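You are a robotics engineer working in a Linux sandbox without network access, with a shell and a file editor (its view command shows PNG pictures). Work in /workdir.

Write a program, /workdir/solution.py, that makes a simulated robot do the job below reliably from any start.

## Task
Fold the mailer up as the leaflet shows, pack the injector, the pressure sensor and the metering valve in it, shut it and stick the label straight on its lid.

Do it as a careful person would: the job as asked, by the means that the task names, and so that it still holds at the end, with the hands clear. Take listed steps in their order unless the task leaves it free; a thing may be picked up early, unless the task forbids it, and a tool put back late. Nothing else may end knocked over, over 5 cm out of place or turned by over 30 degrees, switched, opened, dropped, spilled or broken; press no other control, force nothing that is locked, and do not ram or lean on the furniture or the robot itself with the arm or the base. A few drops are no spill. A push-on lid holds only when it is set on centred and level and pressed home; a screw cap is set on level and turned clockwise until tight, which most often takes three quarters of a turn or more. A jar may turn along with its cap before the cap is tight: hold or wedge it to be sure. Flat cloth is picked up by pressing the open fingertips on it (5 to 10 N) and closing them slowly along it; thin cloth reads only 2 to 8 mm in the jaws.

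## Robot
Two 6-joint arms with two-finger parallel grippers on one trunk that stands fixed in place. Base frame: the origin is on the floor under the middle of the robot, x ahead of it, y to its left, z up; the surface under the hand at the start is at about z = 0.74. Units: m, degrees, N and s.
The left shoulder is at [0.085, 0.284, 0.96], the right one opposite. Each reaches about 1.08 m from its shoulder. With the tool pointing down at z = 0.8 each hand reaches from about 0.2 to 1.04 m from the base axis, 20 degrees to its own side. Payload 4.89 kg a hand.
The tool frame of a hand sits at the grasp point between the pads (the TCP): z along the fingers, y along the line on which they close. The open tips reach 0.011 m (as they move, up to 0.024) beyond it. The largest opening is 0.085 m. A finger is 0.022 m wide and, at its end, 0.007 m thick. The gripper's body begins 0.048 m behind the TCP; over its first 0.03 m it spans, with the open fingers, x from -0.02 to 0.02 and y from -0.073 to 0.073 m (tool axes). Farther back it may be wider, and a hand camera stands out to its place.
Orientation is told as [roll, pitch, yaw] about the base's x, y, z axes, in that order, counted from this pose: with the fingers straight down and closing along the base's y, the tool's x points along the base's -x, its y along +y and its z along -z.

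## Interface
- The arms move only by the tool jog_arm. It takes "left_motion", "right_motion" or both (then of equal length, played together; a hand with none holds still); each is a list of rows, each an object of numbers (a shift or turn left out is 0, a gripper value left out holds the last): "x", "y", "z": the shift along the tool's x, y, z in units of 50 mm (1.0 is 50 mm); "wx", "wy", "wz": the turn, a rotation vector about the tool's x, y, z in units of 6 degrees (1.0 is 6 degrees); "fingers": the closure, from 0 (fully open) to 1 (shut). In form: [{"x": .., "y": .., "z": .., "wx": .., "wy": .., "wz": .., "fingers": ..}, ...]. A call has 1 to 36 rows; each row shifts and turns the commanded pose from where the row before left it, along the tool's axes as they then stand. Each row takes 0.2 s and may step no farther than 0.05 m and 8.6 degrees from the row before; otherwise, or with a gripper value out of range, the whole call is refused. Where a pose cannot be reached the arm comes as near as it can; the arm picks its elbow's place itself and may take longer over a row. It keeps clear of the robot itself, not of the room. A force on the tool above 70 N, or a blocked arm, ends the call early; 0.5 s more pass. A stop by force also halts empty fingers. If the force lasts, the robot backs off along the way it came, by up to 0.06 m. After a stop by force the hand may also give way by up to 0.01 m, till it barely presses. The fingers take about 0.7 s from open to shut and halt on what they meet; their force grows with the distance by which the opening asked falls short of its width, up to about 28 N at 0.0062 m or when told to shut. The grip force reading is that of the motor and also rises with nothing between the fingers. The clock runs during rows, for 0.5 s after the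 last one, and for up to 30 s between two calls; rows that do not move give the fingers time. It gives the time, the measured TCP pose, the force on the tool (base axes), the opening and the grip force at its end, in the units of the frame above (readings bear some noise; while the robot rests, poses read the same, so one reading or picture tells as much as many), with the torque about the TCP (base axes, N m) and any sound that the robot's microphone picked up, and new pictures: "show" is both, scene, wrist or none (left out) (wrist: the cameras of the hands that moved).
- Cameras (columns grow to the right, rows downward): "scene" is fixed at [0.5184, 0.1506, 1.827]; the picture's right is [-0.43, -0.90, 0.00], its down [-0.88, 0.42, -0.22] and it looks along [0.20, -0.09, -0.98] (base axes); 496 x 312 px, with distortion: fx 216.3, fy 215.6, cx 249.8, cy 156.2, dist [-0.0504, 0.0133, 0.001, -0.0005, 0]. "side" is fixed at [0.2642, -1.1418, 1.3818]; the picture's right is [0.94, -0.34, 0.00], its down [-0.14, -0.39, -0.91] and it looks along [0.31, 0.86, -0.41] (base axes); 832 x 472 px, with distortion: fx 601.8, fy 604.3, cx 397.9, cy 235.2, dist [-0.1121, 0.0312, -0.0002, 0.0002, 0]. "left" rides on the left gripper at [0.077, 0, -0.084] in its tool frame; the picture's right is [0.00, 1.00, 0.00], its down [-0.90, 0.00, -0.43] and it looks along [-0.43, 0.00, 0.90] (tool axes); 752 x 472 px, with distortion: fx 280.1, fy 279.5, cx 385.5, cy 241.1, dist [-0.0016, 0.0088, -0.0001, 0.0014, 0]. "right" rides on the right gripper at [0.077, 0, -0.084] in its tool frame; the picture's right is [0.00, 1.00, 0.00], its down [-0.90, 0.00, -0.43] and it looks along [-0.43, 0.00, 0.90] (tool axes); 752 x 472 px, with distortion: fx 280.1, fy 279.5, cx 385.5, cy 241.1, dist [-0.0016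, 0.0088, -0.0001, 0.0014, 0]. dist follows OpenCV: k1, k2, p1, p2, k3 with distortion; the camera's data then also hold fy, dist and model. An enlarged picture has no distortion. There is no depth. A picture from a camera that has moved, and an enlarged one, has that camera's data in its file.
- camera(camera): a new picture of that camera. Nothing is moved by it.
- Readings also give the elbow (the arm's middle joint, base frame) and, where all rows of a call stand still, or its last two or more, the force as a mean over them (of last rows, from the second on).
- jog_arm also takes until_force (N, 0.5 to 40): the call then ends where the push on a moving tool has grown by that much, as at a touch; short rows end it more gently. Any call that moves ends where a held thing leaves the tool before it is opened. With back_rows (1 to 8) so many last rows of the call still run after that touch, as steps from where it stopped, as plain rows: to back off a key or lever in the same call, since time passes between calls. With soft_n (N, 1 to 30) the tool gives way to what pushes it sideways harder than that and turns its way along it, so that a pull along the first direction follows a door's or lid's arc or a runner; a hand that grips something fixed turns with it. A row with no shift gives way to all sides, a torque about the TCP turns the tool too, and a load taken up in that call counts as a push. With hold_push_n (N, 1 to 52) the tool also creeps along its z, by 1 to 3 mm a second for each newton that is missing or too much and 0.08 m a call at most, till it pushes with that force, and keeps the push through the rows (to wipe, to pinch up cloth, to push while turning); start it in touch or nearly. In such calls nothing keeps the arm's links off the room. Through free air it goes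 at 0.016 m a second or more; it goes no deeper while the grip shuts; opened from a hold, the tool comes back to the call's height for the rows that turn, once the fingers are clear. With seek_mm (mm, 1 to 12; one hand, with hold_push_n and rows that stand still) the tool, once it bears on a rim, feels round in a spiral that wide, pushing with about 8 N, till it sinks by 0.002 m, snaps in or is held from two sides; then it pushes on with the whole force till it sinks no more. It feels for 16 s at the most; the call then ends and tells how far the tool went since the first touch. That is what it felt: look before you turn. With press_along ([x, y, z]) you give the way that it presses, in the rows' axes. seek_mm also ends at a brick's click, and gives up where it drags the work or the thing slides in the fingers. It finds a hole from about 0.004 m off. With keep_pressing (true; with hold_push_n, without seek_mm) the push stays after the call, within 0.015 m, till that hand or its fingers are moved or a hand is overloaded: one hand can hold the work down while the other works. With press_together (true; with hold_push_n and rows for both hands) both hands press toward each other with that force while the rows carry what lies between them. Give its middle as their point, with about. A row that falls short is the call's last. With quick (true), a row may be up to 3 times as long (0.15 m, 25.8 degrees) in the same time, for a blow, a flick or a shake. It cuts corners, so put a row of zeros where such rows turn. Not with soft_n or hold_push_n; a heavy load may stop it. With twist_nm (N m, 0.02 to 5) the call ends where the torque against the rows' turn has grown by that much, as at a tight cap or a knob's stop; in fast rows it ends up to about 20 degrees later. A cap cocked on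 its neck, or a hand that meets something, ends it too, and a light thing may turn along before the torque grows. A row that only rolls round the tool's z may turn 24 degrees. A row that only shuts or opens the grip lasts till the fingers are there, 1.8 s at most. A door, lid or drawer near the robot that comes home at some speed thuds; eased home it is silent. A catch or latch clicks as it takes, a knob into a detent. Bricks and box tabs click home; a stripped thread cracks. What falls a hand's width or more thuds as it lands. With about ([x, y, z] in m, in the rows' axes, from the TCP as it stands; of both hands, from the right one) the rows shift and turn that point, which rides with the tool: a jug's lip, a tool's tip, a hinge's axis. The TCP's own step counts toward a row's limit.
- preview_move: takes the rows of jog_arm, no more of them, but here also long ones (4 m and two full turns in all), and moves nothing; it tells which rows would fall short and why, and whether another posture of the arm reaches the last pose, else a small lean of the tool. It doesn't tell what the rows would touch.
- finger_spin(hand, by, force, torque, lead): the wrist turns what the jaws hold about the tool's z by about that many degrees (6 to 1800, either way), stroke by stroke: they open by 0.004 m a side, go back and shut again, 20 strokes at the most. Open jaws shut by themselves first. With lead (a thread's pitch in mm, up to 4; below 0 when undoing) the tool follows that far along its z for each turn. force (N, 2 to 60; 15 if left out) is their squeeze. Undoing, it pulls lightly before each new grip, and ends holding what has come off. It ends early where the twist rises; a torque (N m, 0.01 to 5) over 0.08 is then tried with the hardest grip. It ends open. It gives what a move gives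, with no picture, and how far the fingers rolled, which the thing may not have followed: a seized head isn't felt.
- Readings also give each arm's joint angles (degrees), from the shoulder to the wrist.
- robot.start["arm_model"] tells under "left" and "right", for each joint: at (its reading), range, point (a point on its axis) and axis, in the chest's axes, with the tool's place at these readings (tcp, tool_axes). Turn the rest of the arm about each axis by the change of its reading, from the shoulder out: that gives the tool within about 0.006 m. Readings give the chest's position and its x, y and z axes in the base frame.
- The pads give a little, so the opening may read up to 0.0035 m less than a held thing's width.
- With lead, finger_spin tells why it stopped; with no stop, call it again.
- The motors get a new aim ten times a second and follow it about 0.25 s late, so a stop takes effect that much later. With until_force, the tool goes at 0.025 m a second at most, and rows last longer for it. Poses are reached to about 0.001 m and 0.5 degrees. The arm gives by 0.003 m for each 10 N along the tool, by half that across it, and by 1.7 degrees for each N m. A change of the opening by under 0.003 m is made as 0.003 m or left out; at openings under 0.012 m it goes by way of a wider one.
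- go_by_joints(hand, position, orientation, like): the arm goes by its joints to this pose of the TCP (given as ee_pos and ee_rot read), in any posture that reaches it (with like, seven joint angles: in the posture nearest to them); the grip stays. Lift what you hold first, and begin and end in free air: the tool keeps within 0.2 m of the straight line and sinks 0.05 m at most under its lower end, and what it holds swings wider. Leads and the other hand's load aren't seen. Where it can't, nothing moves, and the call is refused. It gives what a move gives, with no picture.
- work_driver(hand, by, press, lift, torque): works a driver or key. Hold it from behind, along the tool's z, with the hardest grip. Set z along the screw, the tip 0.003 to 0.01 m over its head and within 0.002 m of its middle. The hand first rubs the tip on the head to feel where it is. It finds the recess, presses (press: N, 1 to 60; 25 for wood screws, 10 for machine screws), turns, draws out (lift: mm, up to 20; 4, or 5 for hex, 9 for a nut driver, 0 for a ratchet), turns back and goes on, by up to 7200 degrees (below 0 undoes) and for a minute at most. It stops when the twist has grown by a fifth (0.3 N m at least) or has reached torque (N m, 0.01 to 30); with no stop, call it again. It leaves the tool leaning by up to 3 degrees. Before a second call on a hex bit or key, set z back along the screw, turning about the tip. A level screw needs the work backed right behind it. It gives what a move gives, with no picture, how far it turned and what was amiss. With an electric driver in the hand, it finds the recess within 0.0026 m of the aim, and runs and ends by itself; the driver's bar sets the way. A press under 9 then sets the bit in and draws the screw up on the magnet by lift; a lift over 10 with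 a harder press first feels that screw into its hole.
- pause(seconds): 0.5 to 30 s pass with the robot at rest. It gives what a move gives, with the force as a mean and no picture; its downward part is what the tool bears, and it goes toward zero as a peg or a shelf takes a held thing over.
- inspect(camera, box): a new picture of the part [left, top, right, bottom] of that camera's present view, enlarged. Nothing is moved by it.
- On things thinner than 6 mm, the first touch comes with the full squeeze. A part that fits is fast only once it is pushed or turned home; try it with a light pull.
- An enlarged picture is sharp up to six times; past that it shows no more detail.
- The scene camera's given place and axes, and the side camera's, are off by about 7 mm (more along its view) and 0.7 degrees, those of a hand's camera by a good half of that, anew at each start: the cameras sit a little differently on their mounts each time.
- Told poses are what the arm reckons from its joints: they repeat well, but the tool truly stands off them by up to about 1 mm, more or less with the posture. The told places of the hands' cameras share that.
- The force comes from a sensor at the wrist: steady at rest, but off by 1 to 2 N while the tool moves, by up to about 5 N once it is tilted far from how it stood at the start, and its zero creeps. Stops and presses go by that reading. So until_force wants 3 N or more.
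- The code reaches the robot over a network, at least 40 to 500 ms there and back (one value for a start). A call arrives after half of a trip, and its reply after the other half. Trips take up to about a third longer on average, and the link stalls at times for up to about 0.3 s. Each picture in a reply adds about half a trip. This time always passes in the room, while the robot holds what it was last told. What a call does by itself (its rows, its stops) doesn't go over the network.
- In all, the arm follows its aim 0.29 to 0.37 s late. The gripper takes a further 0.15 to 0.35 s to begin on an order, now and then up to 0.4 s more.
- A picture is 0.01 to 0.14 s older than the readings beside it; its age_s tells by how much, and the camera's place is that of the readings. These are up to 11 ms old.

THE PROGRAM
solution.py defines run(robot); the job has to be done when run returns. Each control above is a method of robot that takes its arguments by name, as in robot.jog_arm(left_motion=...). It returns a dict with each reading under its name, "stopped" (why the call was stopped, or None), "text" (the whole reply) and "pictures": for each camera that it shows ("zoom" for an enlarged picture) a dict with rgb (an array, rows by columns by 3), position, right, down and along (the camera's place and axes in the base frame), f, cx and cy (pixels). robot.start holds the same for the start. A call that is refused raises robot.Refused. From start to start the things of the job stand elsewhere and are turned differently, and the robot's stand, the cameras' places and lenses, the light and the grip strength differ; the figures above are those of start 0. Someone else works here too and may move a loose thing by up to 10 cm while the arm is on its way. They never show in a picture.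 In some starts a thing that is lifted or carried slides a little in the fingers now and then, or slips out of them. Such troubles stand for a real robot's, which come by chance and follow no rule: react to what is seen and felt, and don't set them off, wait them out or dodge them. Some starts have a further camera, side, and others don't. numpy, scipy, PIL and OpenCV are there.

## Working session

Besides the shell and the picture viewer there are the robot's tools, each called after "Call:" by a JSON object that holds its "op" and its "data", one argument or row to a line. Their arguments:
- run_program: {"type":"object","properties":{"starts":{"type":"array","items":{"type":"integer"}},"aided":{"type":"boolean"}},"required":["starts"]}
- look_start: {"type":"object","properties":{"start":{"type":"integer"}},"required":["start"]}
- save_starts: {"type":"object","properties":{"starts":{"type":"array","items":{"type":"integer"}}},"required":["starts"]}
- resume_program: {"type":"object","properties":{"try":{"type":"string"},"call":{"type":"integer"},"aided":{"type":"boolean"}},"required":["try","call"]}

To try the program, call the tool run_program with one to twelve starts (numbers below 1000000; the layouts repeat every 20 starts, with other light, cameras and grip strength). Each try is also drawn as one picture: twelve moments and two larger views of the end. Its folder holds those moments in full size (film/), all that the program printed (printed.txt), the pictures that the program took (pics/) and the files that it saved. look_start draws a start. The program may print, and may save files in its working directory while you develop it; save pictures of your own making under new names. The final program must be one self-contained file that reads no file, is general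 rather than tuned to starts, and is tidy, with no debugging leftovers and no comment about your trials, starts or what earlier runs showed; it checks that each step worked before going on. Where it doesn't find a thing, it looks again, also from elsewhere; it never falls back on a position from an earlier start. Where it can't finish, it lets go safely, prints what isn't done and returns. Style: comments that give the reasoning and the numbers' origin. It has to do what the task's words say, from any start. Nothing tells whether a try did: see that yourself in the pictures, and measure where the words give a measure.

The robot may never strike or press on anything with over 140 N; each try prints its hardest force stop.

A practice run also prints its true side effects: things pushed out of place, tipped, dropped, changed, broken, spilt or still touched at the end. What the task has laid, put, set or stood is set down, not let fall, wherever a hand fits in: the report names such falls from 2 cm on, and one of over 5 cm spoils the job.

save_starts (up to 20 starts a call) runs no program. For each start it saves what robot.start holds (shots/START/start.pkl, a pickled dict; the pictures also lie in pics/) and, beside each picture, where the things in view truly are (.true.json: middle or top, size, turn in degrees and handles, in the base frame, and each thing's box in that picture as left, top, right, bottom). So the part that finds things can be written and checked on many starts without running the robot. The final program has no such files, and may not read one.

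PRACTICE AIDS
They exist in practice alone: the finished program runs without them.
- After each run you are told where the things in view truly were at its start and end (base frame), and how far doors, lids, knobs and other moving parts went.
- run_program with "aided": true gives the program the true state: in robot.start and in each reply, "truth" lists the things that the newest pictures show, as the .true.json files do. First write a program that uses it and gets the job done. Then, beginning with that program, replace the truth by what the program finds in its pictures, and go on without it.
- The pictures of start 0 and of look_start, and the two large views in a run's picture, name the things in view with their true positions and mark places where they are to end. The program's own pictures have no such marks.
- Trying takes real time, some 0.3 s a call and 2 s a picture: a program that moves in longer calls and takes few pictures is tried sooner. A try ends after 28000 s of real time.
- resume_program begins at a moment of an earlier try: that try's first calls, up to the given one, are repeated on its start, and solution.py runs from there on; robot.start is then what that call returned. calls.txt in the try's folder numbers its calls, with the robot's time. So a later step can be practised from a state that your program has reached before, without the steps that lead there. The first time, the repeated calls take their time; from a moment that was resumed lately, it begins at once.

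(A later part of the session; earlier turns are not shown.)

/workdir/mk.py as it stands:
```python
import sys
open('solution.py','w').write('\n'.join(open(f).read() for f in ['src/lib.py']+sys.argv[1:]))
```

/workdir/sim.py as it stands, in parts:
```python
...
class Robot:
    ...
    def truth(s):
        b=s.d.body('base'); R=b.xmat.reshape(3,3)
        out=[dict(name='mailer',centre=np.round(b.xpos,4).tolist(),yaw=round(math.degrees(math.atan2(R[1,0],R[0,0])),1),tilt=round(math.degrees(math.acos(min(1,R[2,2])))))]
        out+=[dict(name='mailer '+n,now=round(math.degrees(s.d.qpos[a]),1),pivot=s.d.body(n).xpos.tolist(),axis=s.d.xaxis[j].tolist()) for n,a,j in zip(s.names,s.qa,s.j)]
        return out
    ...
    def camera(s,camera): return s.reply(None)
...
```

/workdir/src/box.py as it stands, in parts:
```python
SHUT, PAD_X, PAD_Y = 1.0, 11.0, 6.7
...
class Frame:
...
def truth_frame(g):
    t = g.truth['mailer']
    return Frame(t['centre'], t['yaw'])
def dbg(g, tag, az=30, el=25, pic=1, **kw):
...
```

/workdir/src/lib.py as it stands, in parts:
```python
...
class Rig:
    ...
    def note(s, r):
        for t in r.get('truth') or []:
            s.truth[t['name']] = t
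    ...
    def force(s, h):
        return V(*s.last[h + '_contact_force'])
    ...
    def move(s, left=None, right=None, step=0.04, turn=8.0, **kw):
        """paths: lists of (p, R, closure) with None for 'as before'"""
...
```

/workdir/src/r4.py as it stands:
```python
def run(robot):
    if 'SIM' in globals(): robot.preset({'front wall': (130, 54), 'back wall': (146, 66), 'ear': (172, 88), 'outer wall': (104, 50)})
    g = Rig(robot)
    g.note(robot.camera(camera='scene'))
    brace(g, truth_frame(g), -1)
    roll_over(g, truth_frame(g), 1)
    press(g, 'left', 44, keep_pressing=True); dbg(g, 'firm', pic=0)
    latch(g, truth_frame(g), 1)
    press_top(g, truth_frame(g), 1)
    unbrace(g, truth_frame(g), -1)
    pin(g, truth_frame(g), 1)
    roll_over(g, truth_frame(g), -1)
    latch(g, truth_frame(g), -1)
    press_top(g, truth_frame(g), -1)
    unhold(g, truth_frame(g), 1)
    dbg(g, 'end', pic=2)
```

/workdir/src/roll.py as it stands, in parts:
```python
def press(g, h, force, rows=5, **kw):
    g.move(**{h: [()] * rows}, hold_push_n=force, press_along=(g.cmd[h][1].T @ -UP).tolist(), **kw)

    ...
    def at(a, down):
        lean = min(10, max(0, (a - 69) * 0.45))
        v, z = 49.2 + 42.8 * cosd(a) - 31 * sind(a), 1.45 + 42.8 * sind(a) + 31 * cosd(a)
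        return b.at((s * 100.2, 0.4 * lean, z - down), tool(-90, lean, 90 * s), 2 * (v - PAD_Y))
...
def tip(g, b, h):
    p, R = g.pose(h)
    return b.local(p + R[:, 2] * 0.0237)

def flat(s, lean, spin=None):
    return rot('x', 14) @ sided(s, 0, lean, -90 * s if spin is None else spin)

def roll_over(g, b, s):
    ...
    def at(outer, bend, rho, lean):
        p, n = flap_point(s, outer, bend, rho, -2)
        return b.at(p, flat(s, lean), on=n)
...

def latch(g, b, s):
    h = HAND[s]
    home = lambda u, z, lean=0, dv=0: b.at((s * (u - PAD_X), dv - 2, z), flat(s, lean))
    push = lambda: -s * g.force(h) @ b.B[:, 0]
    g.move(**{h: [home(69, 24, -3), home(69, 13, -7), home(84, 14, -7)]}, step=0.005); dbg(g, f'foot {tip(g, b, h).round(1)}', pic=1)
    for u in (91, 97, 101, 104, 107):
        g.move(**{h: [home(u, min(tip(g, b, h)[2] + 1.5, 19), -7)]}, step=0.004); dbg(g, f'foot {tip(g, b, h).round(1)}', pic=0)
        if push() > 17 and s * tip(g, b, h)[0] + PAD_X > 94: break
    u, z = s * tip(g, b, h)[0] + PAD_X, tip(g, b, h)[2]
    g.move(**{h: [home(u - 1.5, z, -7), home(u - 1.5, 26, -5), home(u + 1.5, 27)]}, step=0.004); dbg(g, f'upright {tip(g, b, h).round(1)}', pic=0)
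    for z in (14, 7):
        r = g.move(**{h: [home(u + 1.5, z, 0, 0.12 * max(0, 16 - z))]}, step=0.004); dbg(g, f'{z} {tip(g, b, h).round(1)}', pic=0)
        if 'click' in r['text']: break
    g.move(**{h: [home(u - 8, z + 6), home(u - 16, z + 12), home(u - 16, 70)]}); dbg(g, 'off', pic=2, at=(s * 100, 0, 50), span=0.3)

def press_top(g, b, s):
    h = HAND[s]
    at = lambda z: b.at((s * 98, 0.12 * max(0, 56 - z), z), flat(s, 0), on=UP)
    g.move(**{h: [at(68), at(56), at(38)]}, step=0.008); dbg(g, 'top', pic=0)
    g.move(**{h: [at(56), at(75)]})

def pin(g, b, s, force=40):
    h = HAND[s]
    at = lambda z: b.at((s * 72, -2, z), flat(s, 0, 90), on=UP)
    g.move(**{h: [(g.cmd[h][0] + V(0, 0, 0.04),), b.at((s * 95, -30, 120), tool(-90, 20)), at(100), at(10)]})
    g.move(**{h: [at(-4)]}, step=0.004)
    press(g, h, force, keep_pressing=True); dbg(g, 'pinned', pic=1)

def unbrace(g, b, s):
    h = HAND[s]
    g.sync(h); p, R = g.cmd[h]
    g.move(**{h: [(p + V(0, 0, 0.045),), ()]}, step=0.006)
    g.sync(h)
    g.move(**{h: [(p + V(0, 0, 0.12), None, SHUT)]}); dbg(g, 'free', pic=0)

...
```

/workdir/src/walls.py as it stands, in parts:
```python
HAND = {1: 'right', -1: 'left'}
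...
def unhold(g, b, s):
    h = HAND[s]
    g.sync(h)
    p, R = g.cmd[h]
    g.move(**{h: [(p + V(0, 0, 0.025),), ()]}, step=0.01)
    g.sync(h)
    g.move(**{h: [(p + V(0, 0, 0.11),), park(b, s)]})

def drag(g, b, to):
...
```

```bash
cd /workdir && python3 - <<'E'
s=open('src/roll.py').read()
a=s.index('def latch(g, b, s):'); b=s.index('def press_top(')
s=s[:a]+'''def latch(g, b, s):
    h = HAND[s]
    home = lambda u, z, lean=0, dv=0: b.at((s * (u - PAD_X), dv - 2, z), flat(s, lean))
    push = lambda: -s * g.force(h) @ b.B[:, 0]
    here = lambda: (s * tip(g, b, h)[0] + PAD_X, tip(g, b, h)[2])
    g.move(**{h: [home(69, 24, -3), home(69, 12, -7), home(84, 13, -7)]}, step=0.005); dbg(g, f'foot {tip(g, b, h).round(1)}', pic=1)
    for u in (91, 97, 100, 102.5, 105):
        g.move(**{h: [home(u, min(here()[1] + 1.5, 18), -7)]}, step=0.004); dbg(g, f'foot {tip(g, b, h).round(1)}', pic=0)
        if push() > 16 and here()[0] > 94: break
    z = here()[1]
    g.move(**{h: [home(u, z - 9, -7)]}, step=0.004); dbg(g, f'drag {tip(g, b, h).round(1)}', pic=0)
    u, z = here()
    g.move(**{h: [home(u - 5, z, -7), home(u - 5, 30, -3), home(u + 1, 30, 1)]}, step=0.005); dbg(g, f'upright {tip(g, b, h).round(1)}', pic=0)
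    u = here()[0] + 2.5 * (push() > 2) + 4 * (push() <= 2)
    for z in (14, 7):
        r = g.move(**{h: [home(u, z, 1, 0.12 * max(0, 16 - z))]}, step=0.004); dbg(g, f'{z} {tip(g, b, h).round(1)}', pic=0)
        if 'click' in r['text']: break
    u, z = here()
    g.move(**{h: [home(u - 5, z), home(u - 12, z + 4), home(u - 12, 70)]}); dbg(g, 'off', pic=2, at=(s * 100, 0, 50), span=0.3)

'''+s[b:]
open('src/roll.py','w').write(s)
E
python3 mk.py src/box.py src/walls.py src/roll.py src/r4.py && python3 sim.py - "edge=0.603,o=(0.67,-0.03),yaw=-90" | grep -v '^    ' | cut -c1-190 | sed -n 7,24p
cat > src/r5.py <<'E'
def run(robot):
    g = Rig(robot)
    g.note(robot.camera(camera='scene'))
    latch(g, truth_frame(g), 1)
    press_top(g, truth_frame(g), 1)
    if g.truth['mailer right wall top']['now'] < 83 or g.truth['mailer right inner wall']['now'] < 80: return
    unbrace(g, truth_frame(g), -1)
    pin(g, truth_frame(g), 1)
    roll_over(g, truth_frame(g), -1)
    latch(g, truth_frame(g), -1)
    press_top(g, truth_frame(g), -1)
    unhold(g, truth_frame(g), 1)
    dbg(g, 'end', pic=2)
E
python3 mk.py src/box.py src/walls.py src/roll.py src/r5.py
```

```text
[firm] t=17 fw=92 bw=86 lid=-3 rfe=89 rbe=89 row=86 rwt=85 riw=44 lfe=88 lbe=88 low=48 (0.669 -0.030 -89.7 t0) L F[11, 0, 44] e2 g23 R F[0, 3, 4] e1 g0
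[foot [72.3 -2.1 13.2]] t=20 fw=92 bw=83 lid=-4 rfe=89 rbe=89 row=89 rwt=84 riw=79 lfe=88 lbe=87 low=47 (0.668 -0.030 -89.5 t0) L F[13, 0, 44] e2 g24 R F[0, 3, 0] e1 g0
[foot [78.5 -2.2 14.6]] t=21 fw=92 bw=82 lid=-4 rfe=89 rbe=89 row=89 rwt=80 riw=90 lfe=88 lbe=87 low=47 (0.667 -0.031 -89.4 t1) L F[13, 0, 44] e2 g25 R F[-1, 7, -1] e1 g0
[foot [83.9 -2.2 16.1]] t=22 fw=92 bw=81 lid=-4 rfe=89 rbe=89 row=89 rwt=75 riw=101 lfe=87 lbe=86 low=47 (0.666 -0.032 -89.3 t1) L F[12, -2, 44] e2 g26 R F[-1, 10, -1] e2 g0
[foot [87.3 -2.3 17.5]] t=23 fw=92 bw=80 lid=-5 rfe=89 rbe=90 row=90 rwt=75 riw=106 lfe=87 lbe=86 low=47 (0.666 -0.032 -89.2 t1) L F[12, -1, 44] e2 g26 R F[-1, 8, -1] e2 g0
[foot [88.5 -2.4 17.9]] t=23 fw=92 bw=80 lid=-6 rfe=89 rbe=90 row=89 rwt=76 riw=105 lfe=87 lbe=85 low=47 (0.665 -0.033 -89.0 t1) L F[11, -3, 44] e2 g26 R F[-1, 14, -1] e3 g0
[foot [90.2 -2.4 18.1]] t=24 fw=92 bw=79 lid=-6 rfe=89 rbe=90 row=89 rwt=76 riw=105 lfe=87 lbe=84 low=43 (0.665 -0.035 -88.8 t1) L F[10, -6, 44] e3 g26 R F[-1, 18, -1] e4 g0
[drag [90.9 -2.4 11.6]] t=25 fw=92 bw=79 lid=-7 rfe=89 rbe=90 row=89 rwt=77 riw=103 lfe=86 lbe=81 low=42 (0.664 -0.035 -88.7 t0) L F[11, -5, 44] e3 g27 R F[-1, 14, 6] e4 g0
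[upright [90.  -2.  29.5]] t=27 fw=92 bw=78 lid=-10 rfe=89 rbe=90 row=89 rwt=75 riw=104 lfe=87 lbe=80 low=42 (0.663 -0.035 -88.7 t0) L F[12, -2, 44] e4 g27 R F[-1, 9, -1] e2 g0
[14 [90.8 -2.6 20.8]] t=29 fw=92 bw=78 lid=-11 rfe=89 rbe=90 row=89 rwt=77 riw=103 lfe=87 lbe=79 low=42 (0.663 -0.036 -88.5 t0) L F[12, -2, 44] e5 g27 R F[0, 10, 19] e7 g0
[7 [91.1 -2.8 19.7]] t=30 fw=92 bw=78 lid=-13 rfe=89 rbe=90 row=89 rwt=82 riw=98 lfe=87 lbe=78 llw=-2 low=42 (0.663 -0.036 -88.4 t0) L F[12, -1, 44] e5 g28 R F[-1, 9, 37] e13 g0
[off] t=31 fw=92 bw=77 lid=-14 rfe=89 rbe=90 row=89 rwt=75 riw=104 lfe=87 lbe=78 llw=-2 low=42 (0.662 -0.036 -88.4 t0) L F[11, 1, 44] e5 g28 R F[0, 0, 0] e0 g0
   >> ['sound: click']
[top] t=33 fw=92 bw=77 lid=-14 rfe=89 rbe=90 row=89 rwt=86 riw=93 lfe=87 lbe=76 llw=-2 low=42 (0.661 -0.036 -88.4 t0) L F[9, 1, 44] e5 g28 R F[-1, 0, 50] e18 g0
[free] t=38 fw=83 bw=80 lid=-4 rfe=89 rbe=90 row=89 rwt=81 riw=99 lfe=87 lbe=75 low=42 (0.664 -0.035 -90.5 t0) L F[0, 0, 0] e0 g0 R F[0, 0, 0] e0 g0
[pinned] t=46 fw=81 bw=83 lid=-3 rfe=89 rbe=89 row=89 rwt=84 riw=95 lfe=86 lbe=78 low=42 (0.664 -0.035 -90.6 t0) L F[0, 0, 0] e0 g0 R F[4, 0, 40] e6 g0
[up] t=50 fw=81 bw=83 lid=-3 rfe=90 rbe=89 row=89 rwt=84 riw=96 lfe=90 lbe=90 low=91 lwt=29 liw=15 (0.663 -0.036 -90.7 t0) L F[-1, 1, 2] e1 g0 R F[2, 0, 40] e6 g0
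[bent] t=51 fw=81 bw=83 lid=-3 rfe=90 rbe=89 row=89 rwt=84 riw=96 lfe=90 lbe=90 low=90 lwt=61 liw=24 (0.663 -0.035 -90.7 t0) L F[0, -1, 4] e1 g0 R F[2, 0, 40] e6 g0
```

Call:
{"op": "resume_program", "data": {
  "try": "032_start14",
  "call": 67,
  "aided": true
}}

```text
start 14: the program ran to its end; ended at 185 s after 16 calls; force stops 1, the hardest at 70 N; side effects: wp box left back ear is still touched; wp box left front ear is still touched; wp box lid is still touched; picture: runs/033_start14/film.png
truly, at the start (base frame, m): mailer middle [0.715, -0.007, 0.741], turned -85.0 degrees; injector middle [0.649, 0.325, 0.75], turned -84.0 degrees; mailer inside top [0.719, -0.007, 0.743], turned -85.0 degrees; pressure sensor middle [0.802, 0.307, 0.752], turned -74.0 degrees; metering valve middle [0.89, 0.216, 0.751], turned -115.0 degrees; label middle [0.722, -0.403, 0.816], turned -114.0 degrees; mailer right front ear middle [0.651, -0.134, 0.741], turned to -0.0 degrees (shut 90.0, open 0.0); mailer right inner wall middle [0.73, -0.195, 0.741], turned to 0.0 degrees (shut 90.0, open 0.0); mailer right wall top middle [0.728, -0.167, 0.741], turned to 0.0 degrees (shut 90.0, open 0.0); mailer right outer wall middle [0.725, -0.137, 0.741], turned to -0.0 degrees (shut 90.0, open 0.0); mailer front wall middle [0.64, -0.013, 0.741], turned to 0.0 degrees (shut 90.0, open 0.0); mailer right back ear middle [0.798, -0.122, 0.741], turned to 0.0 degrees (shut 90.0, open 0.0); label feeder middle [0.77, -0.424, 0.777], turned -114.0 degrees; mailer left inner wall middle [0.7, 0.181, 0.741], turned to 0.0 degrees (shut 90.0, open 0.0); mailer left wall top middle [0.702, 0.152, 0.741], turned to -0.0 degrees (shut 90.0, open 0.0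); mailer left outer wall middle [0.704, 0.122, 0.741], turned to -0.0 degrees (shut 90.0, open 0.0)
truly, at the end (base frame, m): mailer middle [0.671, -0.034, 0.741], turned -91.0 degrees; injector middle [0.649, 0.325, 0.75], turned -84.0 degrees; mailer inside top [0.675, -0.034, 0.743], turned -91.0 degrees; pressure sensor middle [0.802, 0.307, 0.752], turned -74.0 degrees; metering valve middle [0.89, 0.216, 0.751], turned -115.0 degrees; label middle [0.722, -0.403, 0.816], turned -114.0 degrees; mailer left back ear middle [0.701, 0.067, 0.766], turned to 86.1 degrees (shut 90.0, open 0.0); mailer right wall top middle [0.67, -0.134, 0.796], turned to 70.1 degrees (shut 90.0, open 0.0); mailer left front ear middle [0.646, 0.067, 0.766], turned to 88.4 degrees (shut 90.0, open 0.0); mailer left outer wall middle [0.673, 0.09, 0.759], turned to 39.9 degrees (shut 90.0, open 0.0); mailer left wall top middle [0.674, 0.113, 0.778], turned to 1.2 degrees (shut 90.0, open 0.0); mailer right lid wing middle [0.721, -0.146, 0.842], turned to 0.0 degrees (shut 90.0, open 0.0); mailer left lid wing middle [0.724, 0.076, 0.842], turned to -1.4 degrees (shut 90.0, open 0.0); mailer right inner wall middle [0.67, -0.13, 0.771], turned to 106.8 degrees (shut 90.0, open 0.0); mailer left inner wall middle [0.674, 0.134, 0.797], turned to 1.2 degrees (shut 90.0, open 0.0); mailer right outer wall middle [0.67, -0.137, 0.768], turned to 89.7 degrees (shut 90.0, open 0.0)
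truly, parts that move: mailer right front ear turns from 90 (shut) to 0 (open) degrees: -0 at the start, -0 to 90.1 on the way, 89.4 at the end; mailer right inner wall turns from 90 (shut) to 0 (open) degrees: 0 at the start, 0 to 110.3 on the way, 106.8 at the end; mailer right wall top turns from 90 (shut) to 0 (open) degrees: 0 at the start, 0 to 94.6 on the way, 70.1 at the end; mailer right outer wall turns from 90 (shut) to 0 (open) degrees: -0 at the start, -0 to 90.5 on the way, 89.7 at the end; mailer front wall turns from 90 (shut) to 0 (open) degrees: 0 at the start, 0 to 91 on the way, 90 at the end; mailer right back ear turns from 90 (shut) to 0 (open) degrees: 0 at the start, 0 to 92 on the way, 89.4 at the end; mailer left inner wall turns from 90 (shut) to 0 (open) degrees: 0 at the start, 0 to 1.3 on the way, 1.2 at the end; mailer left wall top turns from 90 (shut) to 0 (open) degrees: -0 at the start, -0 to 1.2 on the way, 1.2 at the end
[foot [70.7 -1.2 14.6]] t=164 riw=66 rwt=95 row=89 rfe=89 lbe=87 lfe=90 low=48 rbe=89 (0.670 -0.031 -91.0 t0) L F[-8, 2, 44] e0 g27 R F[3, 9, 4] e3 g0
[foot [73.3 -2.5 15.1]] t=166 riw=68 rwt=94 row=89 rfe=89 lbe=87 lfe=89 low=48 rbe=89 (0.670 -0.033 -91.0 t0) L F[-6, -3, 44] e2 g27 R F[3, 19, -1] e6 g0
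[foot [80.9 -2.3 15.9]] t=167 riw=97 row=89 rwt=74 rfe=89 lbe=87 low=48 lfe=89 rbe=89 (0.670 -0.033 -91.0 t0) L F[-6, -3, 43] e2 g27 R F[1, 15, -2] e5 g0
[foot [86.8 -2.2 16.4]] t=168 riw=110 row=90 rwt=70 rfe=90 lbe=87 low=48 lfe=89 rbe=90 (0.670 -0.033 -91.0 t0) L F[-6, -2, 43] e2 g27 R F[0, 8, -1] e2 g0
[foot [87.2 -2.4 16.5]] t=169 riw=110 row=90 rwt=70 rfe=90 lbe=87 low=48 lfe=89 rbe=90 (0.670 -0.033 -91.0 t0) L F[-6, -3, 43] e2 g27 R F[2, 14, -1] e4 g0
[foot [87.5 -2.5 17.2]] t=170 riw=110 row=90 rwt=70 rfe=90 lbe=87 low=48 lfe=89 rbe=90 (0.670 -0.034 -91.0 t1) L F[-5, -4, 43] e2 g26 R F[2, 20, -2] e6 g0
[drag [87.9 -2.3 14.8]] t=172 riw=110 row=90 rwt=70 rfe=90 lbe=87 lfe=89 rbe=90 low=47 (0.670 -0.034 -91.0 t0) L F[-4, -6, 42] e3 g26 R F[-3, 17, 15] e9 g0
[upright [86.1 -2.5 30. ]] t=174 rwt=70 riw=108 row=90 rfe=89 lbe=86 lfe=88 low=40 rbe=89 (0.670 -0.034 -91.0 t1) L F[-5, -2, 42] e2 g26 R F[1, 10, 0] e3 g0
[14 [87.  -1.8 21.5]] t=176 riw=108 rwt=70 row=90 rfe=90 lbe=86 lfe=88 rbe=90 low=40 (0.670 -0.034 -91.0 t0) L F[-4, -4, 43] e3 g27 R F[-4, 7, 14] e8 g0
[7 [86.9 -1.7 21.3]] t=177 riw=108 rwt=70 row=90 rfe=90 lbe=86 lfe=88 rbe=90 low=40 (0.670 -0.034 -91.0 t0) L F[-3, -5, 42] e3 g26 R F[-9, 3, 29] e14 g0
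[off] t=180 lbe=86 lfe=88 low=40 rwt=70 riw=108 row=90 (0.671 -0.034 -91.0 t0) L F[-5, -3, 44] e3 g27 R F[0, 0, 0] e1 g0
   >> ['stops so far: 1, the hardest at 70 N', 'stopped in row 9 (right hand): the force on the tool passed its limit at 70 N (the readings are from after the stop); the commanded pose is now the measured one']
[top] t=183 rwt=71 lbe=86 lfe=88 low=40 riw=107 row=90 rfe=89 rbe=89 (0.671 -0.034 -91.0 t0) L F[-2, 0, 7] e3 g22 R F[-4, -1, 6] e0 g0
   >> ['stops so far: 1, the hardest at 70 N']
```

```bash
cd /workdir
sed -n '67,76p' runs/033_start14/calls.txt
cat > src/r5.py <<'E'
def run(robot):
    g = Rig(robot)
    g.note(robot.camera(camera='scene'))
    b, s, h = Frame((0.670, -0.031), -91), 1, 'right'
    home = lambda u, z, lean=0, dv=0: b.at((s * (u - PAD_X), dv - 2, z), flat(s, lean))
    push = lambda: -s * g.force(h) @ b.B[:, 0]
    here = lambda: (s * tip(g, b, h)[0] + PAD_X, tip(g, b, h)[2])
    u, z = here()
    g.move(right=[home(u + 1, z, -7)], step=0.004); dbg(g, f'push {tip(g, b, h).round(1)}', pic=0)
    press(g, 'left', 14, rows=8, keep_pressing=True); dbg(g, 'eased', pic=0)
    for dz in (3, 6, 9, 12):
        g.move(right=[home(u + 1.5, z - dz, -7)], step=0.004); dbg(g, f'drag {tip(g, b, h).round(1)}', pic=0)
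    u, z = here()
    g.move(right=[home(u - 7, z + 2, -7), home(u - 14, z + 6), home(u - 14, 70)]); dbg(g, 'off', pic=0)
    press_top(g, truth_frame(g), 1)
E
python3 mk.py src/box.py src/walls.py src/roll.py src/r5.py
```

```text
67 161.1 s jog_arm
68 161.2 s camera
69 164.4 s jog_arm
70 165.6 s jog_arm
71 166.8 s jog_arm
72 167.8 s jog_arm
73 168.9 s jog_arm
74 170.0 s jog_arm
75 171.5 s jog_arm
76 174.1 s jog_arm
```

Call:
{"op": "resume_program", "data": {
  "try": "033_start14",
  "call": 72,
  "aided": true
}}

```text
start 14: the program ran to its end; ended at 181 s after 10 calls; force stops 0; side effects: wp box left back ear is still touched; wp box left front ear is still touched; wp box lid is still touched; picture: runs/034_start14/film.png
truly, at the start (base frame, m): mailer middle [0.715, -0.007, 0.741], turned -85.0 degrees; injector middle [0.649, 0.325, 0.75], turned -84.0 degrees; mailer inside top [0.719, -0.007, 0.743], turned -85.0 degrees; pressure sensor middle [0.802, 0.307, 0.752], turned -74.0 degrees; metering valve middle [0.89, 0.216, 0.751], turned -115.0 degrees; label middle [0.722, -0.403, 0.816], turned -114.0 degrees; mailer right front ear middle [0.651, -0.134, 0.741], turned to -0.0 degrees (shut 90.0, open 0.0); mailer right inner wall middle [0.73, -0.195, 0.741], turned to 0.0 degrees (shut 90.0, open 0.0); mailer right wall top middle [0.728, -0.167, 0.741], turned to 0.0 degrees (shut 90.0, open 0.0); mailer right outer wall middle [0.725, -0.137, 0.741], turned to -0.0 degrees (shut 90.0, open 0.0); mailer front wall middle [0.64, -0.013, 0.741], turned to 0.0 degrees (shut 90.0, open 0.0); mailer right back ear middle [0.798, -0.122, 0.741], turned to 0.0 degrees (shut 90.0, open 0.0); label feeder middle [0.77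, -0.424, 0.777], turned -114.0 degrees; mailer left inner wall middle [0.7, 0.181, 0.741], turned to 0.0 degrees (shut 90.0, open 0.0); mailer left wall top middle [0.702, 0.152, 0.741], turned to -0.0 degrees (shut 90.0, open 0.0); mailer left outer wall middle [0.704, 0.122, 0.741], turned to -0.0 degrees (shut 90.0, open 0.0)
truly, at the end (base frame, m): mailer middle [0.67, -0.034, 0.742], turned -91.0 degrees; injector middle [0.649, 0.325, 0.75], turned -84.0 degrees; mailer inside top [0.674, -0.034, 0.743], turned -91.0 degrees; pressure sensor middle [0.802, 0.307, 0.752], turned -74.0 degrees; metering valve middle [0.89, 0.216, 0.751], turned -115.0 degrees; label middle [0.722, -0.403, 0.816], turned -114.0 degrees; mailer left back ear middle [0.699, 0.068, 0.766], turned to 84.9 degrees (shut 90.0, open 0.0); mailer left front ear middle [0.644, 0.068, 0.766], turned to 86.4 degrees (shut 90.0, open 0.0); mailer right wall top middle [0.668, -0.134, 0.794], turned to 94.6 degrees (shut 90.0, open 0.0); mailer left outer wall middle [0.672, 0.092, 0.756], turned to 34.0 degrees (shut 90.0, open 0.0); mailer left wall top middle [0.673, 0.117, 0.773], turned to 1.2 degrees (shut 90.0, open 0.0); mailer right lid wing middle [0.719, -0.146, 0.842], turned to 0.0 degrees (shut 90.0, open 0.0); mailer left lid wing middle [0.723, 0.076, 0.842], turned to -1.4 degrees (shut 90.0, open 0.0); mailer right outer wall middle [0.668, -0.137, 0.768], turned to 89.5 degrees (shut 90.0, open 0.0); mailer right inner wall middle [0.668, -0.13, 0.768], turned to 84.6 degrees (shut 90.0, open 0.0); mailer left inner wall middle [0.673, 0.14, 0.79], turned to 1.3 degrees (shut 90.0, open 0.0)
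truly, parts that move: mailer right front ear turns from 90 (shut) to 0 (open) degrees: -0 at the start, -0 to -0 on the way, -0 at the end; mailer right inner wall turns from 90 (shut) to 0 (open) degrees: 0 at the start, 0 to 110.2 on the way, 84.6 at the end; mailer right wall top turns from 90 (shut) to 0 (open) degrees: 0 at the start, 0 to 94.6 on the way, 94.6 at the end; mailer right outer wall turns from 90 (shut) to 0 (open) degrees: -0 at the start, -0 to 90.1 on the way, 89.5 at the end; mailer front wall turns from 90 (shut) to 0 (open) degrees: 0 at the start, 0 to 91.5 on the way, 91.4 at the end; mailer right back ear turns from 90 (shut) to 0 (open) degrees: 0 at the start, 0 to 0 on the way, 0 at the end; mailer left inner wall turns from 90 (shut) to 0 (open) degrees: 0 at the start, 0 to 1.3 on the way, 1.3 at the end; mailer left wall top turns from 90 (shut) to 0 (open) degrees: -0 at the start, -0 to 1.2 on the way, 1.2 at the end
[push [87.3 -2.2 16.6]] t=169 riw=110 row=90 rwt=70 lbe=87 low=48 lfe=89 (0.670 -0.033 -91.0 t0) L F[-6, -3, 43] e0 g27 R F[0, 12, -1] e0 g0
[eased] t=172 riw=110 row=90 rwt=70 lbe=86 lfe=88 low=37 (0.670 -0.034 -91.0 t0) L F[2, -5, 15] e1 g22 R F[0, 8, 0] e1 g0
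[drag [88.1 -1.9 14.8]] t=173 riw=110 row=90 rwt=70 lbe=85 lfe=87 low=36 (0.670 -0.034 -91.0 t0) L F[2, -6, 14] e1 g22 R F[0, 10, 4] e1 g0
[drag [88.1 -1.8 14.7]] t=174 riw=109 row=90 rwt=71 lbe=85 lfe=87 low=35 fw=91 (0.670 -0.034 -91.0 t0) L F[2, -5, 14] e1 g22 R F[-2, 8, 9] e4 g0
[drag [87.9 -1.2 13.9]] t=175 riw=107 row=90 rwt=73 lbe=85 lfe=87 low=35 fw=91 (0.670 -0.034 -91.0 t0) L F[2, -5, 14] e1 g22 R F[-1, 7, 14] e6 g0
[drag [87.8 -0.8 13.4]] t=176 riw=106 row=90 rwt=74 lbe=85 lfe=87 low=35 fw=91 (0.670 -0.034 -91.0 t0) L F[2, -5, 14] e1 g22 R F[0, 8, 19] e9 g0
[off] t=177 lbe=85 lfe=86 rwt=75 low=34 riw=104 row=90 (0.670 -0.034 -91.0 t0) L F[1, -2, 15] e1 g22 R F[0, 0, 0] e2 g0
   >> ['heard: click']
[top] t=180 rwt=95 lbe=85 lfe=86 low=34 riw=85 row=90 (0.670 -0.034 -91.0 t0) L F[3, -4, 13] e1 g22 R F[-13, 0, 34] e16 g0
```

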